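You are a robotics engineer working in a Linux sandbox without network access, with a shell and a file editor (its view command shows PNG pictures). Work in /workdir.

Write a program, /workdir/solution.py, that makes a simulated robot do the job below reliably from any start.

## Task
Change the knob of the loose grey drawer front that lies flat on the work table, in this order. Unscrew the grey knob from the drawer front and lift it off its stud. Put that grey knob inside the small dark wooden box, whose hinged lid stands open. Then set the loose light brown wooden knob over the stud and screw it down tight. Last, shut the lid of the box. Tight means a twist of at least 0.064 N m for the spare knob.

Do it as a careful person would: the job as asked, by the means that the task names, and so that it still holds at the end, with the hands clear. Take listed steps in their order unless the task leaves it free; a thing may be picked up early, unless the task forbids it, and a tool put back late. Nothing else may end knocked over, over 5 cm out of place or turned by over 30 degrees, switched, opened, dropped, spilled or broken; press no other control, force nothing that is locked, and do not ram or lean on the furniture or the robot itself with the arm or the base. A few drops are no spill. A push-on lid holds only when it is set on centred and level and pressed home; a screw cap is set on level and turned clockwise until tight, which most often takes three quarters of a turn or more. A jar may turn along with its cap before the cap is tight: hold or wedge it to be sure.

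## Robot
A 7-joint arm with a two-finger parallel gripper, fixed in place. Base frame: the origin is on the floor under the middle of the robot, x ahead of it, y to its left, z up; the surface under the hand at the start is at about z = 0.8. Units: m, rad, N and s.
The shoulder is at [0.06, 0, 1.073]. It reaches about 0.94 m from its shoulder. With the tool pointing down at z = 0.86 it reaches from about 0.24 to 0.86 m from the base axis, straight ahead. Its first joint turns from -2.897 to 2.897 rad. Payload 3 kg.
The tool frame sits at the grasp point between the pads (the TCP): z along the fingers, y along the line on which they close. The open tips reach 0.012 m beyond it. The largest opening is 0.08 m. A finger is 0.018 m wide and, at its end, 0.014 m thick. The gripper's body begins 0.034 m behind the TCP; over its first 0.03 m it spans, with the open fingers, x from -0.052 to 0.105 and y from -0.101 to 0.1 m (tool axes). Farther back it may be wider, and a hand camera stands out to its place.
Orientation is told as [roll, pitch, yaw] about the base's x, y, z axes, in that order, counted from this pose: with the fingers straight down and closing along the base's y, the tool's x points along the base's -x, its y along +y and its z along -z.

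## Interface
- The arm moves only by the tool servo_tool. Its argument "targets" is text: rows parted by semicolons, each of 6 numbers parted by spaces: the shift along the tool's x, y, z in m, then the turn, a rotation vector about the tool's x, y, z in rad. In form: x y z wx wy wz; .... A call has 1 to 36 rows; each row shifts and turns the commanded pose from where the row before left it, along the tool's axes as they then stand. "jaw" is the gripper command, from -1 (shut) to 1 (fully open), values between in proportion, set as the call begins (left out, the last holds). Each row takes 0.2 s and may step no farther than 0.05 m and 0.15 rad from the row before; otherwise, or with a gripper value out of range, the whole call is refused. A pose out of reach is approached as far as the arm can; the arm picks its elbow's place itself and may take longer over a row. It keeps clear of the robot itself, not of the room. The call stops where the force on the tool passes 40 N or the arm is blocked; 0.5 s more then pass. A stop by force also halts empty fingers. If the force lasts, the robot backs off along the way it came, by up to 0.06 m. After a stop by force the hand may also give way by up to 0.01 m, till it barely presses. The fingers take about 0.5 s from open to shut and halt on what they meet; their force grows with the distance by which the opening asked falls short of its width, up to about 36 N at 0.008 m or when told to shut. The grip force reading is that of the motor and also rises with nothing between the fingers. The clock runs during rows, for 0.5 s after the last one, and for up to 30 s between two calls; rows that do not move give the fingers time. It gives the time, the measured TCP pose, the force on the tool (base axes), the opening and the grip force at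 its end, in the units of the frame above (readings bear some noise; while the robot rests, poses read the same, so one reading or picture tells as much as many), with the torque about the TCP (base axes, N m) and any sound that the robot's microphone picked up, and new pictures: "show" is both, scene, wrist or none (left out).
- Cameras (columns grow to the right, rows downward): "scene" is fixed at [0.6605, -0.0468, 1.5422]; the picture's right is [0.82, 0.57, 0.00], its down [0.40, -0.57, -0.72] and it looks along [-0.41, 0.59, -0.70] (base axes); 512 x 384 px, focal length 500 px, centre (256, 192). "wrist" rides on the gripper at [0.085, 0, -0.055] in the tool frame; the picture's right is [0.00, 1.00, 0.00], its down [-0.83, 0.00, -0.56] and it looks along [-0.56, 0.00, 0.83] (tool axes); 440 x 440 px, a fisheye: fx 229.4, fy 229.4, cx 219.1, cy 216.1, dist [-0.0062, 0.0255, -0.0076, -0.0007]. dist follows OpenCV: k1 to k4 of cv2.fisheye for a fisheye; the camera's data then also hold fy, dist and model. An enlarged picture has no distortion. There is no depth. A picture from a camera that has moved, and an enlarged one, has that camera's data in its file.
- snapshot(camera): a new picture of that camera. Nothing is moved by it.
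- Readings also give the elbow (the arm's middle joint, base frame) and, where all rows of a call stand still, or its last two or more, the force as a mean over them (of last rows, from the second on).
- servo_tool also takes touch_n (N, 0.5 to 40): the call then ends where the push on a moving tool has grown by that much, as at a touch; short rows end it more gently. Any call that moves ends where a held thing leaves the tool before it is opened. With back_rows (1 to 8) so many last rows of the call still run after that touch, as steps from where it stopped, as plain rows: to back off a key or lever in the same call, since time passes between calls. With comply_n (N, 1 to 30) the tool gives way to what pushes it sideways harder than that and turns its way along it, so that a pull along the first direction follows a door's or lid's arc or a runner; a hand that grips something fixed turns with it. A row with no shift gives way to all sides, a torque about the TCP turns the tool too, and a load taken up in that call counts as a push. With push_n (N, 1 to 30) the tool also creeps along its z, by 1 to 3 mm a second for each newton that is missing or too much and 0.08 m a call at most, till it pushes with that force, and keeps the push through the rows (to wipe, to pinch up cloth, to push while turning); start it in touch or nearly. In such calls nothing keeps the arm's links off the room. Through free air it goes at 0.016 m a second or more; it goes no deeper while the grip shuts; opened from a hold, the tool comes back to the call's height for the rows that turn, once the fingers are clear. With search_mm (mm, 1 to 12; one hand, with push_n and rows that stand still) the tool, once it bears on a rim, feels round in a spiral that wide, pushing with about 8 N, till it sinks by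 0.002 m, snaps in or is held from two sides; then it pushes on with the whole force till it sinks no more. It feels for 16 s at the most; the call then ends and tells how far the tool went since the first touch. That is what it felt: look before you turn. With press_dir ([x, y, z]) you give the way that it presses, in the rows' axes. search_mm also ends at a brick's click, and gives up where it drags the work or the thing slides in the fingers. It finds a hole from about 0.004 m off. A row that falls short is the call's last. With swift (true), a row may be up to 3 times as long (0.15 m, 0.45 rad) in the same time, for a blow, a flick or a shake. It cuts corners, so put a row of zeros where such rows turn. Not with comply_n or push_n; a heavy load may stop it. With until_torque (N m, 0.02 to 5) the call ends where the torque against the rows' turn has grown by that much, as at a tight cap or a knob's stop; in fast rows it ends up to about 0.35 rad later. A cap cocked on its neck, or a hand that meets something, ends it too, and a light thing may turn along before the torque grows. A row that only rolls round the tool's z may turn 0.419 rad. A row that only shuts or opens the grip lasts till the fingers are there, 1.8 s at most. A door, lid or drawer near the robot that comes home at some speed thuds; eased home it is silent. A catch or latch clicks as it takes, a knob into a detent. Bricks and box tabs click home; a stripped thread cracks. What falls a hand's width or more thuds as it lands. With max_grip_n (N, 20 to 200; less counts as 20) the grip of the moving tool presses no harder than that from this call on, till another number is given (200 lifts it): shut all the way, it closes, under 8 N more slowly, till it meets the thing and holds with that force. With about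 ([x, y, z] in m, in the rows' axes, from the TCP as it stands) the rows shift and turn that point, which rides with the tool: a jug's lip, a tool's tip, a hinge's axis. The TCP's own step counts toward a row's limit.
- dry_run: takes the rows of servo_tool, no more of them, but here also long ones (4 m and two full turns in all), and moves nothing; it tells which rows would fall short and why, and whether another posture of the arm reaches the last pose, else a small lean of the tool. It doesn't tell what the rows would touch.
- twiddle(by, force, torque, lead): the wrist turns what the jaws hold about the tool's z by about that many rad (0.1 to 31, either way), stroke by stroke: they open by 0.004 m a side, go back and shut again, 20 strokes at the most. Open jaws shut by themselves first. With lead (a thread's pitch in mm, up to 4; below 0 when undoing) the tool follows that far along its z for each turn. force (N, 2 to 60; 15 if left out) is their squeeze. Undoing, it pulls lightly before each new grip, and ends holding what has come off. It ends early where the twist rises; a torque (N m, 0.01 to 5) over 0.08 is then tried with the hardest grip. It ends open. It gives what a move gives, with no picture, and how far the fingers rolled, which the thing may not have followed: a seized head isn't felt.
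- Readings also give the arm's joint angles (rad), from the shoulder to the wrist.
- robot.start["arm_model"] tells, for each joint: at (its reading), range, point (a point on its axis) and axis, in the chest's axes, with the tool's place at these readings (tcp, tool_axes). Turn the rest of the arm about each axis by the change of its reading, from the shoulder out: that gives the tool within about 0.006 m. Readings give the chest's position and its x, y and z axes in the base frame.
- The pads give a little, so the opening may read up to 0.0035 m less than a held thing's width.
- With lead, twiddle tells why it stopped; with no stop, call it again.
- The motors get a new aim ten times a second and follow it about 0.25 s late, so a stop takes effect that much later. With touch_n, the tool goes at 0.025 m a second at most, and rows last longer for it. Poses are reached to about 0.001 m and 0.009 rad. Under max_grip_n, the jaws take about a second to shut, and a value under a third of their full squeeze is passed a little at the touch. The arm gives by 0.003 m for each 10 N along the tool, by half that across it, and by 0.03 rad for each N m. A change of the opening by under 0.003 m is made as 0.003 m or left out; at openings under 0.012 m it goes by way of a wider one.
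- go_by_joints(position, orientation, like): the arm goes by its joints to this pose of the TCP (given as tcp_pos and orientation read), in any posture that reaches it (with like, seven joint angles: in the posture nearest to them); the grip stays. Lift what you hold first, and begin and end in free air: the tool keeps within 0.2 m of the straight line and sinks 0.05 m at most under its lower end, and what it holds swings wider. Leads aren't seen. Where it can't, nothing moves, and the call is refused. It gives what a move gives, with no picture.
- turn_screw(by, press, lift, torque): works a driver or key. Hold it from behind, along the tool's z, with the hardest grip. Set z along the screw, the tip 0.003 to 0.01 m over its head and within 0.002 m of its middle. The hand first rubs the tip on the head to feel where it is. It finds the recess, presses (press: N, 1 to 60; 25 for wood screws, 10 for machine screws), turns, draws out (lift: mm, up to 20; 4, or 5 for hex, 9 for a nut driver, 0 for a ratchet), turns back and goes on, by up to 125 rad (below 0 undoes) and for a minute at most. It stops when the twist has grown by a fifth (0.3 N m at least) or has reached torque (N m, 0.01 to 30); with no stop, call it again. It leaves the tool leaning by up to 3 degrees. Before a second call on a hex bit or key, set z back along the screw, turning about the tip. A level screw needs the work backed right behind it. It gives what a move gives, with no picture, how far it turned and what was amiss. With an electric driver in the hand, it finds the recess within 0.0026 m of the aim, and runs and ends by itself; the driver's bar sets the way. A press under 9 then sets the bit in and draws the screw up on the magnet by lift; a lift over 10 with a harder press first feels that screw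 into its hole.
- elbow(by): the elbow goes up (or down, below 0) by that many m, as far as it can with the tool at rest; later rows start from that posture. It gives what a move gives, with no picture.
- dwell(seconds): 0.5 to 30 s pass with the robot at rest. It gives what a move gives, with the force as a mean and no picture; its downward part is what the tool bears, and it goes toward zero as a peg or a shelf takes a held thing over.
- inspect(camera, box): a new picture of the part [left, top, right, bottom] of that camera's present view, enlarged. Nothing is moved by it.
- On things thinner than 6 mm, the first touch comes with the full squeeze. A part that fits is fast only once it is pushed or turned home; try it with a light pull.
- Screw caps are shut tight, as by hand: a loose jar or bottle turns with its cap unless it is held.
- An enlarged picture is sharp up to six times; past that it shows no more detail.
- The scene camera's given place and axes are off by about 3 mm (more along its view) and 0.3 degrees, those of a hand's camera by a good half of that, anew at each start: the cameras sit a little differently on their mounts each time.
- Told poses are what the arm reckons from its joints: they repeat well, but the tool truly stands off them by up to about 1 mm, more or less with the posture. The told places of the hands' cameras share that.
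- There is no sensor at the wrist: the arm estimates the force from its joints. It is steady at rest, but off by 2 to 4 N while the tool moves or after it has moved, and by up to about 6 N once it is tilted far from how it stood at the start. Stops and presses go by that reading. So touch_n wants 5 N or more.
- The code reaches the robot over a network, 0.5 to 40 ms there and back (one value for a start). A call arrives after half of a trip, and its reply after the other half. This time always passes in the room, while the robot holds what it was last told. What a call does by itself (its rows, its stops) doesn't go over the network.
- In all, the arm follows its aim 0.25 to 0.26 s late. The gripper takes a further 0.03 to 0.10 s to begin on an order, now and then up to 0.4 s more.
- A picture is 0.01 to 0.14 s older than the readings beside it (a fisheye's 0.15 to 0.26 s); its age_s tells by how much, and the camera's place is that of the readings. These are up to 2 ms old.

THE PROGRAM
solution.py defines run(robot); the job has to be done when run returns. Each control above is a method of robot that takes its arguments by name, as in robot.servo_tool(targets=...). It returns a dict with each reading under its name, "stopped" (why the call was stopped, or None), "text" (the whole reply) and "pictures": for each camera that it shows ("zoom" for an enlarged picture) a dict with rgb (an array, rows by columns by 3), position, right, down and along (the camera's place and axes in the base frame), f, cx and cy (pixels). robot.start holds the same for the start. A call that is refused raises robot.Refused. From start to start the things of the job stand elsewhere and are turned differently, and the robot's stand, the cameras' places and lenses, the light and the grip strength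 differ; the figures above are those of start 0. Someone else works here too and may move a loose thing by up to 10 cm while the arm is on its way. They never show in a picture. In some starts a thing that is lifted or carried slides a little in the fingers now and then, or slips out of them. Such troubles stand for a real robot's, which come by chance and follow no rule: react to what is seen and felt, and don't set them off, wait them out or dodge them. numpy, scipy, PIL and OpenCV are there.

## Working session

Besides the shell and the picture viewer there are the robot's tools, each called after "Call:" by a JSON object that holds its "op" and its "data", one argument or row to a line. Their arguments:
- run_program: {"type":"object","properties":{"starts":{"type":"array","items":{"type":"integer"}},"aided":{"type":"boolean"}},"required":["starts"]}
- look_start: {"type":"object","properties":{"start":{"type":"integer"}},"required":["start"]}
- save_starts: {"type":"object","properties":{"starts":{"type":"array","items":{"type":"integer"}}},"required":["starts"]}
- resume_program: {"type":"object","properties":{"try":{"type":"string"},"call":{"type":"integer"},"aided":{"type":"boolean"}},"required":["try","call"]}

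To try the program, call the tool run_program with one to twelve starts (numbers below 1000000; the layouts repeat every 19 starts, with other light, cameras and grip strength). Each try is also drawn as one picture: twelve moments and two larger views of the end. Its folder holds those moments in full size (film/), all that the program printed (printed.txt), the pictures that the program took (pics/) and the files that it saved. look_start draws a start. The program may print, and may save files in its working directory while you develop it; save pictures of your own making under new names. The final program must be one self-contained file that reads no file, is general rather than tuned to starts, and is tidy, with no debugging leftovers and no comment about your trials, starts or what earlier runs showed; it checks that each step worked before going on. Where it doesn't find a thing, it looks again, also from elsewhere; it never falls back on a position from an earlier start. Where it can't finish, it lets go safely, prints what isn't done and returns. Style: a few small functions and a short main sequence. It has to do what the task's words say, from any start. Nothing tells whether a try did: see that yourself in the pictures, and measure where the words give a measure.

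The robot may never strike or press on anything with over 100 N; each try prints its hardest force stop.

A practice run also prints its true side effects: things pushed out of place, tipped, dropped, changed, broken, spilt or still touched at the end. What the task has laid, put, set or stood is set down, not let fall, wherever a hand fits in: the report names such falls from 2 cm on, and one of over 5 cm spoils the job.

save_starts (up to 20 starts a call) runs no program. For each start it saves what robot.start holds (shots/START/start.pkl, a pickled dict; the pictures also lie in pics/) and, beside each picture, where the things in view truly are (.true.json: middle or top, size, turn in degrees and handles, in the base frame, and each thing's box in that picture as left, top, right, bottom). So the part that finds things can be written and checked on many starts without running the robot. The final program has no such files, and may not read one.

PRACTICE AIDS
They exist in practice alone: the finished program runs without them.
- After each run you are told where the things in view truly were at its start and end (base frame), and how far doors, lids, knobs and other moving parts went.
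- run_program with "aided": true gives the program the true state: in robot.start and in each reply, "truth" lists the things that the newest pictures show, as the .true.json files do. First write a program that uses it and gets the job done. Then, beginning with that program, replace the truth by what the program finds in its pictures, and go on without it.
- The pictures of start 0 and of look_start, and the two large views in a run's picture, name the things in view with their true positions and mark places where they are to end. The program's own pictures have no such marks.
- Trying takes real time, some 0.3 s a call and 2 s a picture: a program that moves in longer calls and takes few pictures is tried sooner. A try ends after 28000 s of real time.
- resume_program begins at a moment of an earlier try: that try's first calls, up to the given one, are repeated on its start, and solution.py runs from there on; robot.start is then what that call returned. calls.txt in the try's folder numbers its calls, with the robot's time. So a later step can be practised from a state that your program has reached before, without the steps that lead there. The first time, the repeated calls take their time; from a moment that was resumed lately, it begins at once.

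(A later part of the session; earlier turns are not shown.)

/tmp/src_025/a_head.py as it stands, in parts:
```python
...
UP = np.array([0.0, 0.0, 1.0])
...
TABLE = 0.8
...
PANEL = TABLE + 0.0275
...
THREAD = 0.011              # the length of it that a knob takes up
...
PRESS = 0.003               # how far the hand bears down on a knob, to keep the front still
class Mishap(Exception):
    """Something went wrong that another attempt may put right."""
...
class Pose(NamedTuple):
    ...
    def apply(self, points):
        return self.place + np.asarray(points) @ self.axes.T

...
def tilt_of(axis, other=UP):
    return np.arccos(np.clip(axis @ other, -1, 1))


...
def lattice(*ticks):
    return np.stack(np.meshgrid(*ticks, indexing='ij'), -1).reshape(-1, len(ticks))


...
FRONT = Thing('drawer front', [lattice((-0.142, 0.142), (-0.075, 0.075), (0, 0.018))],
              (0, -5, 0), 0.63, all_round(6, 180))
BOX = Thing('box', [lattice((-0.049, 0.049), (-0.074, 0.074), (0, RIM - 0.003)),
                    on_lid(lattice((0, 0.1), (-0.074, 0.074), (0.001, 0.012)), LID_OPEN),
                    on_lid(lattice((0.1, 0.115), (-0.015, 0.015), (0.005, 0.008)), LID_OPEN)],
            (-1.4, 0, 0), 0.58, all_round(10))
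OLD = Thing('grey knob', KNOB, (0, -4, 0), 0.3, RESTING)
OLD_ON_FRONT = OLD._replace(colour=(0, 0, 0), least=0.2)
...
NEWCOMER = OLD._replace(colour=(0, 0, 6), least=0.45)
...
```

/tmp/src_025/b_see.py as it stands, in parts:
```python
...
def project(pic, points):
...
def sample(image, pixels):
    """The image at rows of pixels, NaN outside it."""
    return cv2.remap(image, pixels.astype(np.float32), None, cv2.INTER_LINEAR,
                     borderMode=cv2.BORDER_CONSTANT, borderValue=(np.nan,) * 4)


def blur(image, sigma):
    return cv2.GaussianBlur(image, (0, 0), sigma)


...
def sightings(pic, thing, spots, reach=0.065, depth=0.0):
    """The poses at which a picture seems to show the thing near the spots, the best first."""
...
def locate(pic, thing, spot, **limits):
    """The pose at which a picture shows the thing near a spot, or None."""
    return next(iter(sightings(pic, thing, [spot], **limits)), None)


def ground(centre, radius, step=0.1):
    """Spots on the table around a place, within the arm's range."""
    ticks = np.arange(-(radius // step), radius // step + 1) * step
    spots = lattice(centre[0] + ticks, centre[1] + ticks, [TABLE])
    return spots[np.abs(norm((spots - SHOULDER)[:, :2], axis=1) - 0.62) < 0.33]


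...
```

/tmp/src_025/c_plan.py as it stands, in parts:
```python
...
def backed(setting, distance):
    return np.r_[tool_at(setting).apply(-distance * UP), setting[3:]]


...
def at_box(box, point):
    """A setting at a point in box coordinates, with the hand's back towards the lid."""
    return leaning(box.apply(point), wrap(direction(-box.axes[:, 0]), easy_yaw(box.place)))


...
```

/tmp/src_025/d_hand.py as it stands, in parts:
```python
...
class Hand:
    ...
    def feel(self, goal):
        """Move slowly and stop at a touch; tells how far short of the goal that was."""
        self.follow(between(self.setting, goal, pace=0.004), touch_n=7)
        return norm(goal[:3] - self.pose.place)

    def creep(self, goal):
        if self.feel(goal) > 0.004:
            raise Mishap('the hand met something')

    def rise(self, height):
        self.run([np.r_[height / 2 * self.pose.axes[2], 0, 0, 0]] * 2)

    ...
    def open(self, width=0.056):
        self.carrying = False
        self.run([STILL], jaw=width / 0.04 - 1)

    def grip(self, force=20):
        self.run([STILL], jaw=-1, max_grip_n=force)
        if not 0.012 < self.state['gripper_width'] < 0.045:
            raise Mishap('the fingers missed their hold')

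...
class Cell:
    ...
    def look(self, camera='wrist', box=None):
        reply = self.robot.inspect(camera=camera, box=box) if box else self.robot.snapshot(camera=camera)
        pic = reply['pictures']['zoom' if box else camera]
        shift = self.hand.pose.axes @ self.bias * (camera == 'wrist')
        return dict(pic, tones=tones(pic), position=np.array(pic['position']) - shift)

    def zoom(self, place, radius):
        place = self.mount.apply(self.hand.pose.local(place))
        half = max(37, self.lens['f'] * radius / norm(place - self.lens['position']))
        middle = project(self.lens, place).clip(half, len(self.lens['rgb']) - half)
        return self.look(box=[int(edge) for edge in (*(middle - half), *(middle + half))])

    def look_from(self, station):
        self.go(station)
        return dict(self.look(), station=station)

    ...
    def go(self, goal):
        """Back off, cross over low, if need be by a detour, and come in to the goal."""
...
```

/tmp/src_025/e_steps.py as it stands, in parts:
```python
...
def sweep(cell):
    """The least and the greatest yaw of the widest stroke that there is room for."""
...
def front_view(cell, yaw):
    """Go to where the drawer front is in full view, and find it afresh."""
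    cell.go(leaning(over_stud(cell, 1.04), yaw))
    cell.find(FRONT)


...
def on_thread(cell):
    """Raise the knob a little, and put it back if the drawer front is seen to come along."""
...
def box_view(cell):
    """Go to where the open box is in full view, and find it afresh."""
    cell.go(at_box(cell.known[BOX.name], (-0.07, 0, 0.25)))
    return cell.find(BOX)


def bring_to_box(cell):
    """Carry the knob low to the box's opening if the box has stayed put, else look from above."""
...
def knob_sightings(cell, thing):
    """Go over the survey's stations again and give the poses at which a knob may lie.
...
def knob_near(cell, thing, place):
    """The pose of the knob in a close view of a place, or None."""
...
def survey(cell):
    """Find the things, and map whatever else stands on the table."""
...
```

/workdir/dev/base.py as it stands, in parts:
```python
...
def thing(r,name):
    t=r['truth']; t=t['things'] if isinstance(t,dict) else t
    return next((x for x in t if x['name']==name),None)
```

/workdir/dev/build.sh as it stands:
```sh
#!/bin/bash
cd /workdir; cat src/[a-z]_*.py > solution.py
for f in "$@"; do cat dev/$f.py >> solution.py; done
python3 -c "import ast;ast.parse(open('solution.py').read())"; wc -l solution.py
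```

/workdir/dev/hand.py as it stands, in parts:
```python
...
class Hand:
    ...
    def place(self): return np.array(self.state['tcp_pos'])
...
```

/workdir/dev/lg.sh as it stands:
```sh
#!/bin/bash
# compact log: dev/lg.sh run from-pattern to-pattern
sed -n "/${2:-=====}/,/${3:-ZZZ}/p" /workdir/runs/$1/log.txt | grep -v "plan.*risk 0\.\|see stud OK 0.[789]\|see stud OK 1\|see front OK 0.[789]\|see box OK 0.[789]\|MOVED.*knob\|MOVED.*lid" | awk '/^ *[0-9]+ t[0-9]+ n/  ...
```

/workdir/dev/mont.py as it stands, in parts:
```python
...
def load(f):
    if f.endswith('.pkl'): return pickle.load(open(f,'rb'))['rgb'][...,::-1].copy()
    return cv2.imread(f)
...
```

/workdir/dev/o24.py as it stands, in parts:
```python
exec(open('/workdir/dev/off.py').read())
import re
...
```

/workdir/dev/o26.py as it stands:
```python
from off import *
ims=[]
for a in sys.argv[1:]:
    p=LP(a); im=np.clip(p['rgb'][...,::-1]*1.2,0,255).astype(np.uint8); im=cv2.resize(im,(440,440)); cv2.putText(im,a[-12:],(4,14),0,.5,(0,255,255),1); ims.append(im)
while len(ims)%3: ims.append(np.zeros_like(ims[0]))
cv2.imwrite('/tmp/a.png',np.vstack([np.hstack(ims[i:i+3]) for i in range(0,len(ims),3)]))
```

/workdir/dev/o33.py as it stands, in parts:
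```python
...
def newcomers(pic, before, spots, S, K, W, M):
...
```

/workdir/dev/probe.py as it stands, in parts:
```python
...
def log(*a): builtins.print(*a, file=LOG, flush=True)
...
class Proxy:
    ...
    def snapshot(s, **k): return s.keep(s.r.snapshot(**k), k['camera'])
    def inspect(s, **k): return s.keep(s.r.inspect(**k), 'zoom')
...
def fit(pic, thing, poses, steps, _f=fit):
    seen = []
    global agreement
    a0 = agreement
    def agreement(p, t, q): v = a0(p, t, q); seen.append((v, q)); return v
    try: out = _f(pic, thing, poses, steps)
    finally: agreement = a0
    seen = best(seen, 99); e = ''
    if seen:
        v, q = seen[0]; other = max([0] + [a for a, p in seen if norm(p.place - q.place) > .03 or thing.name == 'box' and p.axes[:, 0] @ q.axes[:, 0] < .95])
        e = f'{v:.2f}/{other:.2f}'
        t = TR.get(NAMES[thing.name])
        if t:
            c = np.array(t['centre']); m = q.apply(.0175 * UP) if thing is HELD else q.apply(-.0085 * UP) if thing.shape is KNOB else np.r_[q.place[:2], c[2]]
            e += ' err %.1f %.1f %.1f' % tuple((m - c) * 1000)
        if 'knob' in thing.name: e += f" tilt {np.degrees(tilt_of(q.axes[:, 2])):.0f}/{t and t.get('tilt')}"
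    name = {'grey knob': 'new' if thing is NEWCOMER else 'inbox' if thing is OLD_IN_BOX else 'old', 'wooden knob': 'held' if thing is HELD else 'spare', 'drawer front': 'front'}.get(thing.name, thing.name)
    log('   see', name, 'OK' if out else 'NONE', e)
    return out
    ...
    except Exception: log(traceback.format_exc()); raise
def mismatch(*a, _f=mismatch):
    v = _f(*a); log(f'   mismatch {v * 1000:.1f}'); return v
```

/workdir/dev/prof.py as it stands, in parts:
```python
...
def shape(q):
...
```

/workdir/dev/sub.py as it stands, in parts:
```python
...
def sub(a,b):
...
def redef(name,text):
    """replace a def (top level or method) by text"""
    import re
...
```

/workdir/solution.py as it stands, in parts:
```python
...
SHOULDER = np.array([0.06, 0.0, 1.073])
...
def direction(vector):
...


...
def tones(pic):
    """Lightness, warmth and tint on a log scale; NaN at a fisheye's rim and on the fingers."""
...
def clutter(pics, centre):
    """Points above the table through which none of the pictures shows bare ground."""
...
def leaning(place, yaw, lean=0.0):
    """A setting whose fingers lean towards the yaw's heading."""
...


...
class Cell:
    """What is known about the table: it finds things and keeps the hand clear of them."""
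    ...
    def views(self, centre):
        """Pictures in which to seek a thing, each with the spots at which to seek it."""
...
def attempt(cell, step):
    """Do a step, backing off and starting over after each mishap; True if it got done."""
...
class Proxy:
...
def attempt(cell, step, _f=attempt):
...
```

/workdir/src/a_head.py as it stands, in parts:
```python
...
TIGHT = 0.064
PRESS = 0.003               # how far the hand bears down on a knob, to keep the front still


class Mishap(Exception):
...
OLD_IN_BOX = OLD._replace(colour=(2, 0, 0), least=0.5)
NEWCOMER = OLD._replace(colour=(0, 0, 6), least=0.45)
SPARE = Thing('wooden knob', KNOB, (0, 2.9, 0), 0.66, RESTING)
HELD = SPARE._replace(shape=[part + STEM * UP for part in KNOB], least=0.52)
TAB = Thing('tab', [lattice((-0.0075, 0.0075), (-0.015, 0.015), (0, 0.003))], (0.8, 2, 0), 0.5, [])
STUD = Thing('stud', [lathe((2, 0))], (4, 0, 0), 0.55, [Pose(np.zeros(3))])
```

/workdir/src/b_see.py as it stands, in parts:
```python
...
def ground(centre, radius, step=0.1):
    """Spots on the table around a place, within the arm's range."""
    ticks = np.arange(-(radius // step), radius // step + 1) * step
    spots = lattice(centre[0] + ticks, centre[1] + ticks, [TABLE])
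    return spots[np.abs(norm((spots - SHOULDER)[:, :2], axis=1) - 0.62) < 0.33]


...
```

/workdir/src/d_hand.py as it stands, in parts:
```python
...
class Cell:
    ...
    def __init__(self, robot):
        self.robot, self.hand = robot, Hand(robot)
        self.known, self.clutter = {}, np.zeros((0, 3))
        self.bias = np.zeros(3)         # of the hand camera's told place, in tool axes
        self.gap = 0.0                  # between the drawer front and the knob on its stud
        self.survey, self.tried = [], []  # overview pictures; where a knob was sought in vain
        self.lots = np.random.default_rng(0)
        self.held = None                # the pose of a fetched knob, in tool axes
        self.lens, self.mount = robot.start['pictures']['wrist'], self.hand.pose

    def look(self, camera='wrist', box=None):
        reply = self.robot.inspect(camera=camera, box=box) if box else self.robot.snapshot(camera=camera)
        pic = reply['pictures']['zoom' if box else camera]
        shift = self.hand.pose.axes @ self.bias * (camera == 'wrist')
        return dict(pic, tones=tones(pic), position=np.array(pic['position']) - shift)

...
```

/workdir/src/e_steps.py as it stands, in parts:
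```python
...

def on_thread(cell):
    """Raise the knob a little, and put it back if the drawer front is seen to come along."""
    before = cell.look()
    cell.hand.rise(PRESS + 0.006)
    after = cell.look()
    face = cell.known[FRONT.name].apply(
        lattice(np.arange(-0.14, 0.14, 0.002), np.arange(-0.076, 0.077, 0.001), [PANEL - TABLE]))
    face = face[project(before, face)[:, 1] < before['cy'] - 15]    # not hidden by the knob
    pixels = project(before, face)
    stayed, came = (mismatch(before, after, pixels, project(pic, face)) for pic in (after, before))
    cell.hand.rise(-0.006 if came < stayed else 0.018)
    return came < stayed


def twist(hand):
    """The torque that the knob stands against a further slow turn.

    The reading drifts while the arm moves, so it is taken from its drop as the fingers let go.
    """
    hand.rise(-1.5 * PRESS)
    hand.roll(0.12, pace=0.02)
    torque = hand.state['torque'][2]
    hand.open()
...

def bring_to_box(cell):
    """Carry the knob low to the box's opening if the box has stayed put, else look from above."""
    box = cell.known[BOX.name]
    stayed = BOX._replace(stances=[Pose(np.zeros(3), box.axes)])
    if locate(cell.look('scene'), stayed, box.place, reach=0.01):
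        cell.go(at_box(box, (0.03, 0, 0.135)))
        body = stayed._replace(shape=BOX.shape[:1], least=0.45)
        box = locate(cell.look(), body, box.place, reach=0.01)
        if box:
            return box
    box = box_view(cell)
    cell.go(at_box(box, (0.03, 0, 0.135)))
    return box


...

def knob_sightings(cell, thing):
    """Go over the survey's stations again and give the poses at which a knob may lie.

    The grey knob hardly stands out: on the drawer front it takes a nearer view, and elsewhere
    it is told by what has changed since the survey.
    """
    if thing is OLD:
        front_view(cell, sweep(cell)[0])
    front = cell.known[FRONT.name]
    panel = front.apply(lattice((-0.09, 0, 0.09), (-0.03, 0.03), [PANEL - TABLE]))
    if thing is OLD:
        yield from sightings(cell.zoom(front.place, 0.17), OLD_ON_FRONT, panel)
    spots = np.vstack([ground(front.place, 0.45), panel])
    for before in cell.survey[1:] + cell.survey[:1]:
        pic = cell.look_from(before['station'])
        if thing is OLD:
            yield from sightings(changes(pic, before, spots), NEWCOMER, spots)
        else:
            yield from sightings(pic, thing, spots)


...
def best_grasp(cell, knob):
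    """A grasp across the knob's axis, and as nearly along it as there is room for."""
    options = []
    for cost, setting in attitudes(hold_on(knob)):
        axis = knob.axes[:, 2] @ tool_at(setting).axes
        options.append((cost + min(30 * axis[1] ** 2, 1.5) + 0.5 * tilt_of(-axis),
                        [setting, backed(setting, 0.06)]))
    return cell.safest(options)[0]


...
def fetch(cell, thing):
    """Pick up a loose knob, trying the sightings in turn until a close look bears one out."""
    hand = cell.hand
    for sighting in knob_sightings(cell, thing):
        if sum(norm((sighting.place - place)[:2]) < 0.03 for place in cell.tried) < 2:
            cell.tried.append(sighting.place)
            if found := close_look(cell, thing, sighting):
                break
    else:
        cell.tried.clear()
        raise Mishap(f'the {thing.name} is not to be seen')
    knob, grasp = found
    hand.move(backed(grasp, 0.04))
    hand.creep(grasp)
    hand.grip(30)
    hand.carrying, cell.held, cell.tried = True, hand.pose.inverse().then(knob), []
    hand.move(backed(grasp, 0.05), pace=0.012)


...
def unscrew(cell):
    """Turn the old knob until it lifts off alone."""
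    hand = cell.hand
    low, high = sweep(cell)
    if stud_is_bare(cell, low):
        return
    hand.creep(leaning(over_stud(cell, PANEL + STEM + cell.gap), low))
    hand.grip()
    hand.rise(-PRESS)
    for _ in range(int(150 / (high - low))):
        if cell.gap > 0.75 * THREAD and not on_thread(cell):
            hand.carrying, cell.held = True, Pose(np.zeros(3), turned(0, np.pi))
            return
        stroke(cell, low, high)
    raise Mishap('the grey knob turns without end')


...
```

```bash
cd /workdir; cat dev/sub.py; cat > /tmp/ed.py <<'E'
import sys; sys.path.insert(0,'/workdir/dev'); from sub import *
sub("NEWCOMER = OLD._replace(colour=(0, 0, 6), least=0.45)\n","")
sub("(4, 0, 0), 0.55, [Pose(np.zeros(3))])","(5, -6, 0), 0.48, [Pose(np.zeros(3))])")
redef('changes','''def newcomers(pic, before, spots):
    """The three spots at which a picture differs most from an earlier one from the same place."""
    warp = cv2.estimateAffine2D(project(before, spots), project(pic, spots))[0]
    earlier = cv2.warpAffine(before['tones'], warp, pic['tones'].shape[1::-1],
                             borderValue=(np.nan,) * 3)
    change = blur(pic['tones'] - earlier, 1)
    change = norm((change - np.nanmedian(change, (0, 1))) * np.float32([0.5, 1.5, 1.5]), axis=2)
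    change = blur(cv2.erode(np.nan_to_num(change), np.ones((5, 5))), 2.5)
    amounts = np.nan_to_num(sample(change, project(pic, spots + 0.018 * UP)[None])[0])
    for _ in range(3):
        spot = spots[amounts.argmax()]
        amounts[norm(spots - spot, axis=1) < 0.05] = -1
        yield spot
''')
redef('mismatch','''def fine_detail(pic):
    light = np.float32(pic['rgb'].mean(2) + 8)
    return np.log(blur(light, 1.5) / blur(light, 4)).clip(-0.01, 0.01)


def came_along(before, after, points):
    """Above zero if what was at the points has moved with the camera, below if it has stayed."""
    first, second = sample(fine_detail(before), project(before, points)[None]), fine_detail(after)
    came, stayed = (max(cv2.matchTemplate(first, np.nan_to_num(sample(second, pixels + shift)),
                                          cv2.TM_CCORR_NORMED).item()
                        for shift in lattice(range(-3, 4), range(-3, 4)))
                    for pixels in (project(before, points[None]), project(after, points[None])))
    return came - stayed
''')
sub("< 0.33]","< 0.38]"); sub("axis=1) - 0.62) <","axis=1) - 0.58) <")
redef('on_thread','''def on_thread(cell):
    """Raise the knob a little, and put it back unless it is seen to leave the drawer front."""
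    hand, start, before = cell.hand, cell.hand.setting, cell.look()
    across = np.arange(-0.012, 0.013, 0.002)
    knob = start[:3] + lattice(across, across, np.arange(-0.02, 0.009, 0.002))
    face = cell.known[FRONT.name].apply(
        lattice(np.arange(-0.14, 0.14, 0.002), np.arange(-0.076, 0.077, 0.001), [PANEL - TABLE]))
    pixels = project(before, face) - (before['cx'], before['cy'])
    face = face[(pixels[:, 1] < 10) & (norm(pixels, axis=1) < 0.94 * before['f'])]  # in full view
    hand.rise(PRESS + LIFT)
    after = cell.look()
    front_came, knob_came = (came_along(before, after, points) for points in (face, knob))
    if front_came > 0.2:
        hand.rise(-LIFT)
    elif front_came < -0.2 and knob_came > 0.4:
        hand.rise(LIFT)
    else:
        hand.feel(start)
        hand.open()
        raise Mishap('the knob has slid in the fingers')
    return front_came > 0
''')
sub("to keep the front still\n","to keep the front still\nLIFT = 0.012                # how far it raises one, to see whether the front hangs on it\n")
sub("cell.gap > 0.75 * THREAD","cell.gap > 0.85 * THREAD")
redef('bring_to_box','''def bring_to_box(cell):
    """Carry the knob low to the box's opening, but look from above if the box has been moved."""
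    box = cell.known[BOX.name]
    seen = locate(cell.look('scene'), BOX, box.place, reach=0.11)
    if not seen or norm(seen.place - box.place) < 0.02:
        cell.go(at_box(box, (0.03, 0, 0.135)))
        body = BOX._replace(shape=BOX.shape[:1], least=0.45, stances=[Pose(np.zeros(3), box.axes)])
        if box := locate(cell.look(), body, box.place, reach=0.01):
            return box
    box = box_view(cell)
    cell.go(at_box(box, (0.03, 0, 0.135)))
    return box
''')
redef('knob_sightings','''def knob_sightings(cell, thing):
    """Go over the survey's stations again and give the poses at which a knob may lie.

    The grey knob hardly stands out: on the drawer front it takes a nearer view, and elsewhere
    it is sought where something has changed since the survey.
    """
    if thing is OLD:
        front_view(cell, sweep(cell)[0])
    front = cell.known[FRONT.name]
    panel = front.apply(lattice((-0.09, 0, 0.09), (-0.03, 0.03), [PANEL - TABLE]))
    if thing is OLD:
        yield from sightings(cell.zoom(front.place, 0.17), OLD_ON_FRONT, panel)
    for before in cell.survey[1:] + cell.survey[:1]:
        pic = cell.look_from(before['station'])
        if thing is OLD:
            spots = newcomers(pic, before, ground(front.place, 0.5, 0.01))
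            yield from filter(None, [knob_near(cell, OLD, spot) for spot in spots])
        else:
            yield from sightings(pic, thing, np.vstack([ground(front.place, 0.45), panel]))
''')
sub('''        options.append((cost + min(30 * axis[1] ** 2, 1.5) + 0.5 * tilt_of(-axis),
                        [setting, backed(setting, 0.06)]))''','''        cost += min(30 * axis[1] ** 2, 1.5) + 0.5 * tilt_of(-axis)
        cost += 4 * sum(norm((setting - other) * (20, 20, 20, 1, 2, 2)) < 0.7
                        for other in cell.blocked)
        options.append((cost, [setting, backed(setting, 0.06)]))''')
sub('''    hand.creep(grasp)
    hand.grip(30)''','''    if hand.feel(grasp) > 0.007:
        cell.blocked.append(grasp)
        raise Mishap('the hand met something')
    hand.grip(30)''')
sub('''        self.survey, self.tried = [], []  # overview pictures; where a knob was sought in vain
''','''        self.survey = []                # the overview pictures from before the work
        self.tried = []                 # places where a knob was sought in vain
        self.blocked = []               # grasps that something was in the way of
''')
sub('''        reply = self.robot.inspect(camera=camera, box=box) if box else self.robot.snapshot(camera=camera)
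        pic = reply['pictures']['zoom' if box else camera]
''','''        if box:
            pic = self.robot.inspect(camera=camera, box=box)['pictures']['zoom']
        else:
            pic = self.robot.snapshot(camera=camera)['pictures'][camera]
''')
E
python3 /tmp/ed.py; python3 - <<'E'
s=open('/workdir/dev/probe.py').read()
s=s.replace("'new' if thing is NEWCOMER else ","")
s=s.replace('''def mismatch(*a, _f=mismatch):
    v = _f(*a); log(f'   mismatch {v * 1000:.1f}'); return v''','''def came_along(*a, _f=came_along):
    v = _f(*a); log(f'   came {v:.2f}'); return v''')
open('/workdir/dev/probe.py','w').write(s)
E
cat dev/torture.py; dev/build.sh probe; awk 'length>100' src/[a-z]_*.py; grep -n "pic p2[45] \|left the tool" runs/025_start3/log.txt | cut -c1-60;  grep -n "pic p" runs/025_start101/log.txt | sed -n 30,42p; grep -n "##" runs/025_start101/log.txt | head -3
```

```text
import glob
def sub(a,b):
    fs=[f for f in glob.glob('/workdir/src/[a-z]_*.py') if a in open(f).read()]
    assert len(fs)==1 and open(fs[0]).read().count(a)==1,(a,fs)
    s=open(fs[0]).read(); open(fs[0],'w').write(s.replace(a,b))
def redef(name,text):
    """replace a def (top level or method) by text"""
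    import re
    hits=[(f,m) for f in glob.glob('/workdir/src/[a-z]_*.py') for m in re.finditer(r'^( *)def '+name+r'\(.*?\n(?=\n+\1?[^ \n]|\n*\Z)',open(f).read(),re.S|re.M)]
    assert len(hits)==1,(name,len(hits)); f,m=hits[0]; s=open(f).read()
    open(f,'w').write(s[:m.start()]+text.lstrip('\n')+s[m.end():])
# ---- forced drops, practice only
DROPS = {'stow': 5, 'screw_on': 2}
def follow(s, way, _f=Hand.follow, **options):
    rng = np.random.default_rng(int(s.state['t'] * 100))
    if s.holding and not options and norm((way[-1] - way[0])[:2]) > .12 and DROPS.get(STEP) and (STEP == 'stow' or tilt_of(CELL.held.axes[:, 2], -UP) < .35):
        DROPS[STEP] -= 1
        run = np.r_[0, norm(np.diff(np.array(way)[:, :2], axis=0), axis=1).cumsum()]
        k = max(1, int(np.searchsorted(run, run[-1] * rng.uniform(.02, .25 if STEP == 'stow' and DROPS[STEP] > 2 else .7))))
        _f(s, way[:k])
        s.run([np.r_[0, 0, 0, rng.uniform(-.06, .06, 2), 0]] * 3)
        s.run([np.r_[(way[k] - way[k - 1])[:3] @ s.pose.axes * .8, 0, 0, 0]], jaw=.3)
        s.run([STILL], jaw=-1)
        raise Mishap(f'forced slip at {s.pose.place * 1000}')
    return _f(s, way, **options)
Hand.follow = follow
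def attempt(cell, step, _f=attempt):
    global STEP
    STEP = step.__name__; return _f(cell, step)
1159 solution.py
        for pic, spots in chain(views, self.views(self.known.get(thing.name, self.hand.pose).place)):
232:200 pic p24 scene
235:201 t345 n36  [0.4784, 0.5762, 1.013] [0.004, -0.007, 1.
236:## stow: stopped in row 28: the held thing left the tool
244:207 pic p25 wrist
268:220 pic p30 zoom
278:226 pic p31 wrist
283:229 pic p32 zoom
289:232 pic p33 zoom
294:235 pic p34 zoom
299:238 pic p35 zoom
304:241 pic p36 zoom
311:244 pic p37 wrist
316:247 pic p38 zoom
321:250 pic p39 wrist
327:253 pic p40 zoom
333:256 pic p41 zoom
339:259 pic p42 zoom
270:## calibrate: the stud is not to be seen
345:## screw_on: the wooden knob has to be stood up first
351:## screw_on: stopped in row 14: the held thing left the tool; the commanded pose is now the measured one
```

```bash
cd /workdir; python3 - <<'E'
import sys; sys.path.insert(0,'/workdir/dev'); from sub import *
sub('''        for pic, spots in chain(views, self.views(self.known.get(thing.name, self.hand.pose).place)):
''','''        last = self.known.get(thing.name, self.hand.pose)
        for pic, spots in chain(views, self.views(last.place)):
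''')
E
cat > dev/resume.py <<'E'


def run(robot):
    cell = Cell(Proxy(robot))
    P = [pickle.load(open(f'/workdir/runs/{RUN}/p{k:02d}.pkl', 'rb')) for k in [*range(1, 10), LAST]]
    for p in P: p['tones'] = tones(p)
    for i, p in enumerate(P[1:9]):
        b = direction(np.array(p['tcp']) - SHOULDER); p['station'] = leaning(np.array(p['tcp']), b + np.pi, -.4 * (i > 3))
    cell.survey = P[1:9]; cell.known = {k: Pose(*v) for k, v in P[9]['known'].items()}; cell.bias = P[9]['bias']
    cell.clutter = clutter(P[:9], (cell.known[FRONT.name].place + cell.known[BOX.name].place) / 2)
    try:
        for s in STEPS: attempt(cell, globals()[s])
    except Exception: log(traceback.format_exc()); raise
E
dev/build.sh probe resume; echo "RUN, LAST, STEPS = '025_start3', 25, ['stow']" >> solution.py; sed -n 205,209p runs/025_start3/calls.txt | cut -c1-150
```

```text
1173 solution.py
205 350.0 s servo_tool
206 351.1 s servo_tool
207 351.1 s snapshot
208 353.2 s inspect
209 356.7 s servo_tool
```

Call:
{"op": "resume_program", "data": {
  "try": "025_start3",
  "call": 207,
  "aided": true
}}

```text
start 3: the program ran to its end; ended at 2056 s after 845 calls; force stops 0; side effects: none; picture: runs/027_start3/film.png
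truly, at the start (base frame, m): spare drawer front middle [0.251, 0.654, 0.82], turned 135.0 degrees; wooden knob middle [0.251, 0.654, 0.845], turned 135.0 degrees; keepsake box middle [0.437, 0.417, 0.837], turned -41.0 degrees; keepsake box lid middle [0.48, 0.467, 0.925], turned to 100.0 degrees (shut 0.0, open 100.0)
truly, at the end (base frame, m): spare drawer front middle [0.248, 0.657, 0.82], turned 136.0 degrees; wooden knob middle [0.493, 0.733, 0.815], turned -12.0 degrees; keepsake box middle [0.437, 0.417, 0.837], turned -41.0 degrees; keepsake box lid middle [0.48, 0.467, 0.925], turned to 100.0 degrees (shut 0.0, open 100.0)
truly, parts that move: keepsake box lid turns from 0 (shut) to 100 (open) degrees: 100 at the start, 100 to 100 on the way, 100 at the end; linen spray bottle trigger turns from 0 (shut) to 20 (open) degrees: -0 at the start, -0 to -0 on the way, -0 at the end; desk fan vanes turns from 0 (shut) to 180 (open) degrees: 0 at the start, 0 to 0 on the way, 0 at the end; surface cleaner bottle trigger turns from 0 (shut) to 20 (open) degrees: -0 at the start, -0 to -0 on the way, -0 at the end; desk fan speed dial turns from 0 (shut) to 120 (open) degrees: 0 at the start, 0 to 0 on the way, 0 at the end; sander switch slides from 0 (shut) to 14 (open) mm: 0 at the start, 0 to 0 on the way, 0 at the end
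stow: the hand met something
stow: the grey knob is not to be seen
stow: the grey knob is not to be seen
stow: the grey knob is not to be seen
stow: the grey knob is not to be seen
stow: the grey knob is not to be seen
stow: the grey knob is not to be seen
stow: the hand met something
stow: the fingers missed their hold
stow: the grey knob is not to be seen
stow: the grey knob is not to be seen
stow: the grey knob is not to be seen
```

```bash
cd /workdir; dev/lg.sh 027_start3 '===== stow' 'ZZZ' 110 | head -110
```

```text
===== stow bias [0. 0. 0.]
p02 inbox NONE 0.22/0.00 err -40.7 -360.0 13.7 tilt 155/67
p04 old OK 0.31/0.25 err -85.9 -39.8 30.0 tilt 0/67
p05 old NONE 0.17/0.15 err -81.0 -21.7 -0.1 tilt 69/67
p06 old NONE 0.26/0.00 err -57.4 -40.0 5.7 tilt 155/67
p07 old NONE 0.18/0.00 err -340.6 19.6 5.7 tilt 155/67
p08 old NONE 0.18/0.00 err -336.3 9.5 2.8 tilt 89/67
p10 old OK 0.44/0.00 err -0.7 1.8 -0.1 tilt 69/67
p11 old NONE 0.08/0.00 err -255.9 -67.2 33.2 tilt 155/67
p12 old NONE 0.24/0.00 err -407.2 -435.6 5.7 tilt 155/67
 plan 2 risk 1.28 top 0.865 to [ 0.46 0.71 0.86 3.48 0.24 -0.66]
p13 old OK 0.50/0.00 err -0.8 0.5 -0.1 tilt 69/67
## stow: the hand met something
p15 inbox NONE 0.23/0.00 err -41.0 -358.7 13.7 tilt 155/67
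p17 old OK 0.25/0.24 err -79.8 -40.3 33.2 tilt 155/67
 plan 2 risk 4.96 top 0.892 to [ 0.36 0.53 0.89 2.25 -0.55 -0.44]
p18 old NONE 0.16/0.15 err -124.3 -255.1 5.7 tilt 155/67
p20 old OK 0.43/0.00 err 0.0 2.2 -0.1 tilt 69/67
p21 old NONE 0.09/0.00 err -255.1 -62.8 33.2 tilt 155/67
p22 old NONE 0.24/0.00 err -409.4 -440.0 -0.1 tilt 69/67
 plan 2 risk 3.50 top 0.874 to [ 0.47 0.72 0.87 0.48 0.19 -0.35]
p23 old NONE 0.22/0.22 err 4.1 37.5 2.8 tilt 89/67
p25 old OK 0.46/0.00 err -0.9 0.6 -0.1 tilt 69/67
p26 old NONE 0.08/0.00 err -253.9 -66.0 30.0 tilt 180/67
p27 old NONE 0.25/0.23 err -185.2 75.6 2.8 tilt 89/67
p29 old OK 0.51/0.00 err -1.5 0.9 -0.1 tilt 69/67
p30 old NONE 0.25/0.00 err -51.4 -37.9 2.5 tilt 0/67
p31 old NONE 0.09/0.00 err -249.6 -70.2 33.2 tilt 155/67
p33 old OK 0.57/0.00 err -0.6 0.0 -0.1 tilt 69/67
p34 old NONE 0.27/0.00 err -50.2 -38.1 2.5 tilt 0/67
p35 old NONE 0.21/0.00 err -124.8 -148.0 5.7 tilt 155/67
p37 old OK 0.49/0.00 err 0.0 0.7 -0.1 tilt 69/67
p38 old NONE 0.10/0.07 err -298.6 -80.8 27.4 tilt 69/67
p39 old OK 0.30/0.00 err -53.4 -36.4 2.5 tilt 180/67
p41 old OK 0.45/0.00 err 0.9 1.8 -0.1 tilt 69/67
p42 old NONE 0.08/0.07 err -276.7 -105.8 27.4 tilt 69/67
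p43 old NONE 0.29/0.00 err -45.6 -38.6 2.5 tilt 180/67
p45 old OK 0.35/0.00 err 6.5 3.0 -0.1 tilt 69/67
p46 old NONE 0.07/0.06 err -238.3 -84.3 27.4 tilt 69/67
p47 old NONE 0.26/0.00 err -49.0 -35.6 2.5 tilt 0/67
p49 old NONE 0.28/0.00 err 5.4 9.5 -0.1 tilt 69/67
p50 old NONE 0.10/0.00 err -265.0 -63.2 33.2 tilt 155/67
p51 old OK 0.32/0.00 err 66.0 -371.2 -0.1 tilt 69/67
 plan 2 risk 56.05 top 0.879 to [0.56 0.37 0.88 2.38 0. 0. ]
## stow: the grey knob is not to be seen
p53 inbox NONE 0.24/0.00 err -42.6 -358.4 13.7 tilt 155/67
p55 old OK 0.25/0.25 err -364.1 26.3 33.2 tilt 155/67
p56 old NONE 0.18/0.00 err -340.8 19.4 5.7 tilt 155/67
p57 old NONE 0.18/0.00 err -78.6 -23.2 -0.1 tilt 69/67
p58 old NONE 0.19/0.00 err -336.2 13.2 -0.1 tilt 69/67
p60 old OK 0.44/0.00 err -0.5 2.4 -0.1 tilt 69/67
p61 old NONE 0.07/0.00 err -257.7 -65.3 30.0 tilt 180/67
p62 old NONE 0.16/0.00 err -37.2 -361.9 -0.1 tilt 69/67
 plan 2 risk 3.37 top 0.874 to [ 0.47 0.72 0.87 0.48 0.19 -0.35]
p63 old NONE 0.22/0.21 err -12.6 -24.3 2.8 tilt 89/67
p65 old OK 0.51/0.00 err -1.3 2.1 -0.1 tilt 69/67
p66 old NONE 0.08/0.07 err -251.4 -65.5 33.2 tilt 155/67
p67 old NONE 0.25/0.00 err -36.0 -374.3 -0.1 tilt 69/67
 plan 2 risk 3.10 top 0.874 to [ 0.47 0.72 0.87 0.49 0.19 -0.35]
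p68 old NONE 0.23/0.21 err -11.9 -24.4 2.8 tilt 89/67
p70 old OK 0.53/0.00 err -1.4 0.6 -0.1 tilt 69/67
p71 old NONE 0.26/0.00 err -51.2 -37.8 2.5 tilt 0/67
p72 old NONE 0.08/0.00 err -251.0 -71.8 33.2 tilt 155/67
p74 old OK 0.57/0.00 err -0.1 -0.7 -0.1 tilt 69/67
p75 old NONE 0.27/0.00 err -50.4 -38.4 2.5 tilt 0/67
p76 old NONE 0.24/0.00 err -142.3 -159.2 -0.1 tilt 69/67
p78 old OK 0.51/0.00 err 0.2 0.9 -0.1 tilt 69/67
p79 old NONE 0.08/0.00 err -280.0 -115.0 27.4 tilt 69/67
p80 old OK 0.30/0.00 err -53.2 -36.4 2.5 tilt 180/67
p82 old OK 0.46/0.00 err 1.1 1.5 -0.1 tilt 69/67
p83 old NONE 0.10/0.05 err -275.0 -106.8 27.4 tilt 69/67
p84 old NONE 0.29/0.00 err -45.4 -38.6 2.5 tilt 180/67
p86 old OK 0.32/0.00 err 5.8 2.9 -0.1 tilt 69/67
p87 old NONE 0.07/0.00 err -240.6 -80.9 30.3 tilt 89/67
p88 old NONE 0.26/0.00 err -49.0 -35.1 2.5 tilt 0/67
p90 old NONE 0.28/0.00 err 5.3 7.9 -0.1 tilt 69/67
p91 old NONE 0.09/0.00 err -265.7 -64.1 33.2 tilt 155/67
p92 old NONE 0.26/0.00 err -50.1 -35.2 2.5 tilt 0/67
## stow: the grey knob is not to be seen
p94 inbox NONE 0.23/0.00 err -39.9 -359.7 13.7 tilt 155/67
p96 old OK 0.23/0.20 err -361.5 27.1 33.2 tilt 155/67
p97 old NONE 0.19/0.00 err -337.6 11.6 -0.1 tilt 69/67
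p98 old NONE 0.16/0.00 err -325.3 33.8 5.7 tilt 155/67
p100 old OK 0.42/0.00 err 0.1 2.2 -0.1 tilt 69/67
p101 old NONE 0.07/0.00 err -253.9 -63.8 30.0 tilt 0/67
p102 old NONE 0.29/0.00 err -44.8 -35.9 2.5 tilt 180/67
 plan 2 risk 3.49 top 0.874 to [ 0.47 0.72 0.87 0.48 0.19 -0.35]
p103 old NONE 0.23/0.00 err -12.4 -24.4 2.8 tilt 89/67
p105 old OK 0.50/0.00 err -0.9 1.7 -0.1 tilt 69/67
p106 old NONE 0.08/0.00 err -261.6 -63.8 27.4 tilt 69/67
p107 old NONE 0.20/0.00 err -115.3 -307.8 -0.1 tilt 69/67
 plan 2 risk 3.14 top 0.874 to [ 0.47 0.72 0.87 0.48 0.19 -0.35]
p108 old NONE 0.23/0.22 err -11.8 -24.2 2.8 tilt 89/67
p110 old OK 0.55/0.00 err -1.5 0.5 -0.1 tilt 69/67
p111 old NONE 0.07/0.05 err -256.9 -69.5 27.4 tilt 69/67
p112 old NONE 0.25/0.00 err -51.3 -38.1 2.5 tilt 0/67
p114 old OK 0.57/0.00 err -0.4 0.3 -0.1 tilt 69/67
p115 old NONE 0.27/0.00 err -50.1 -38.4 2.5 tilt 0/67
p116 old NONE 0.20/0.18 err -123.3 -144.0 5.7 tilt 155/67
p118 old OK 0.51/0.00 err 0.4 0.9 -0.1 tilt 69/67
p119 old OK 0.30/0.00 err -53.2 -36.2 2.5 tilt 180/67
p120 old NONE 0.10/0.00 err -247.3 -68.6 30.0 tilt 0/67
p122 old OK 0.47/0.00 err 0.6 1.4 -0.1 tilt 69/67
p123 old NONE 0.09/0.06 err -276.1 -106.2 27.4 tilt 69/67
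p124 old NONE 0.29/0.00 err -45.8 -38.8 2.5 tilt 180/67
p126 old OK 0.36/0.00 err 6.9 3.1 -0.1 tilt 69/67
p127 old NONE 0.08/0.00 err -241.7 -77.0 30.3 tilt 89/67
p128 old NONE 0.26/0.00 err -49.1 -35.4 2.5 tilt 0/67
p130 old NONE 0.29/0.00 err 0.3 9.7 -0.1 tilt 69/67
p131 old NONE 0.09/0.00 err -254.0 -68.7 30.3 tilt 89/67
```

```bash
cd /workdir; grep -n -B9 "## stow: the fingers\|## stow: the hand met" runs/027_start3/log.txt | cut -c1-200 | grep -v "pic p"; python3 dev/o26.py 027_start3/p{10,13,23,33,51,63}; stat -c '%y %n' runs/026_start105/log.txt runs/027_start3/log.txt /tmp/ed.py /tmp/fs.pkl dev/resume.py
```

```text
51-   see old NONE 0.24/0.00 err -407.2 -435.6 5.7 tilt 155/67
52-   plan 2 risk 1.28 top 0.865 to [ 0.46  0.71  0.86  3.48  0.24 -0.66] 1.2s
53-   plan 26 risk 0.02 top 1.251 to [ 0.46  0.71  0.86  3.48  0.24 -0.66] 0.3s
54- 28 t414 n27  [0.4546, 0.713, 0.8642] [-0.007, 0.695, -2.807] F [0.2, -0.1, 1.0]  T 0.01 w 0.0557 q7 -1.576  
55- 29 t415 n3  [0.4553, 0.7141, 0.8649] [0.0, 0.702, -2.803] F [-0.8, -0.8, 0.4]  T -0.07 w 0.0557 q7 -1.574  
57-   see old OK 0.50/0.00 err -0.8 0.5 -0.1 tilt 69/67
58- 31 t417 n4  [0.4684, 0.7167, 0.8489] [0.009, 0.697, -2.787] F [0.3, -0.8, 2.0]  T 0.01 w 0.0557 q7 -1.613  
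59- 32 t420 n12 {'touch_n': 7} [0.4866, 0.7237, 0.8275] [-0.002, 0.693, -2.796] F [1.1, -0.6, 1.0]  T 0.07 w 0.0557 q7 -1.658  stopped in row 11: the force on the tool changed by as much as was asked;
60:## stow: the hand met something
--
971-559 t1351 n36  [0.3899, 0.5822, 1.0644] [-0.004, 0.698, -1.276] F [0.1, 0.0, 2.0]  T -0.04 w 0.0557 q7 -3.519  
972-560 t1352 n3  [0.3908, 0.5823, 1.0634] [0.007, 0.695, -1.278] F [-0.7, -0.1, 1.6]  T 0.03 w 0.0557 q7 -3.489  
973-561 t1353 n18  [0.3908, 0.5823, 1.0633] [0.005, 0.694, -1.279] F [-0.7, -0.1, 1.5]  T 0.03 w 0.0557 q7 -3.489  
975-   see old OK 0.32/0.00 err -162.6 105.4 5.7 tilt 155/67
976-563 t1354 n19  [0.3908, 0.5823, 1.0633] [0.005, 0.694, -1.279] F [-0.6, -0.1, 1.7]  T 0.02 w 0.0557 q7 -3.489  
977-564 t1355 n36 {'touch_n': 7} [0.3908, 0.5823, 1.0633] [0.005, 0.694, -1.277] F [-0.5, -0.1, 1.6]  T 0.03 w 0.0557 q7 -3.489  
978-565 t1355 n36 {'touch_n': 7} [0.3912, 0.5821, 1.0624] [0.007, 0.695, -1.277] F [-1.1, -0.5, 1.9]  T 0.02 w 0.0557 q7 -3.491  
979-566 t1356 n21 {'touch_n': 7} [0.3917, 0.5819, 1.0623] [0.005, 0.695, -1.279] F [-1.1, -0.5, 2.1]  T 0.01 w 0.0557 q7 -3.491  
980:## stow: the hand met something
--
1007-   plan 44 risk 2.96 top 0.997 to [ 0.24  0.79  0.87  4.09  0.32 -0.23] 8.1s
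1008-582 t1394 n36  [0.2011, 0.5034, 0.9751] [-0.063, -0.173, 1.903] F [1.8, 1.4, 1.7]  T 0.01 w 0.0557 q7 -0.054  
1009-583 t1396 n9  [0.1708, 0.3723, 0.8718] [-0.063, -0.173, 1.903] F [-0.4, -1.1, 0.6]  T -0.18 w 0.0557 q7 0.122  
1010-584 t1403 n24  [0.2403, 0.7945, 0.8746] [-0.002, 0.402, -2.199] F [1.3, -0.8, 1.2]  T 0.06 w 0.0557 q7 -2.67  
1012-   see old NONE 0.23/0.00 err -238.5 116.8 5.7 tilt 155/67
1013-586 t1404 n4  [0.243, 0.8011, 0.8556] [-0.002, 0.4, -2.192] F [1.7, -0.8, 0.5]  T 0.01 w 0.0557 q7 -2.674  
1014-587 t1408 n12 {'touch_n': 7} [0.2526, 0.8141, 0.8186] [0.004, 0.401, -2.197] F [-0.2, 0.1, 0.5]  T 0.04 w 0.0557 q7 -2.66  
1015-588 t1409 n1 {'jaw': -1, 'max_grip_n': 30} [0.2526, 0.8142, 0.8186] [0.004, 0.401, -2.197] F [-0.02, 0.1, 0.5] M T 0.05 w 0.0 q7 -2.66  
1016:## stow: the fingers missed their hold
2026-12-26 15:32:10.133252671 +0000 runs/026_start105/log.txt
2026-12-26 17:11:22.912053449 +0000 runs/027_start3/log.txt
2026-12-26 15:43:46.038978160 +0000 /tmp/ed.py
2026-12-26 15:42:12.755233716 +0000 /tmp/fs.pkl
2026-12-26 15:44:05.261013463 +0000 dev/resume.py
```

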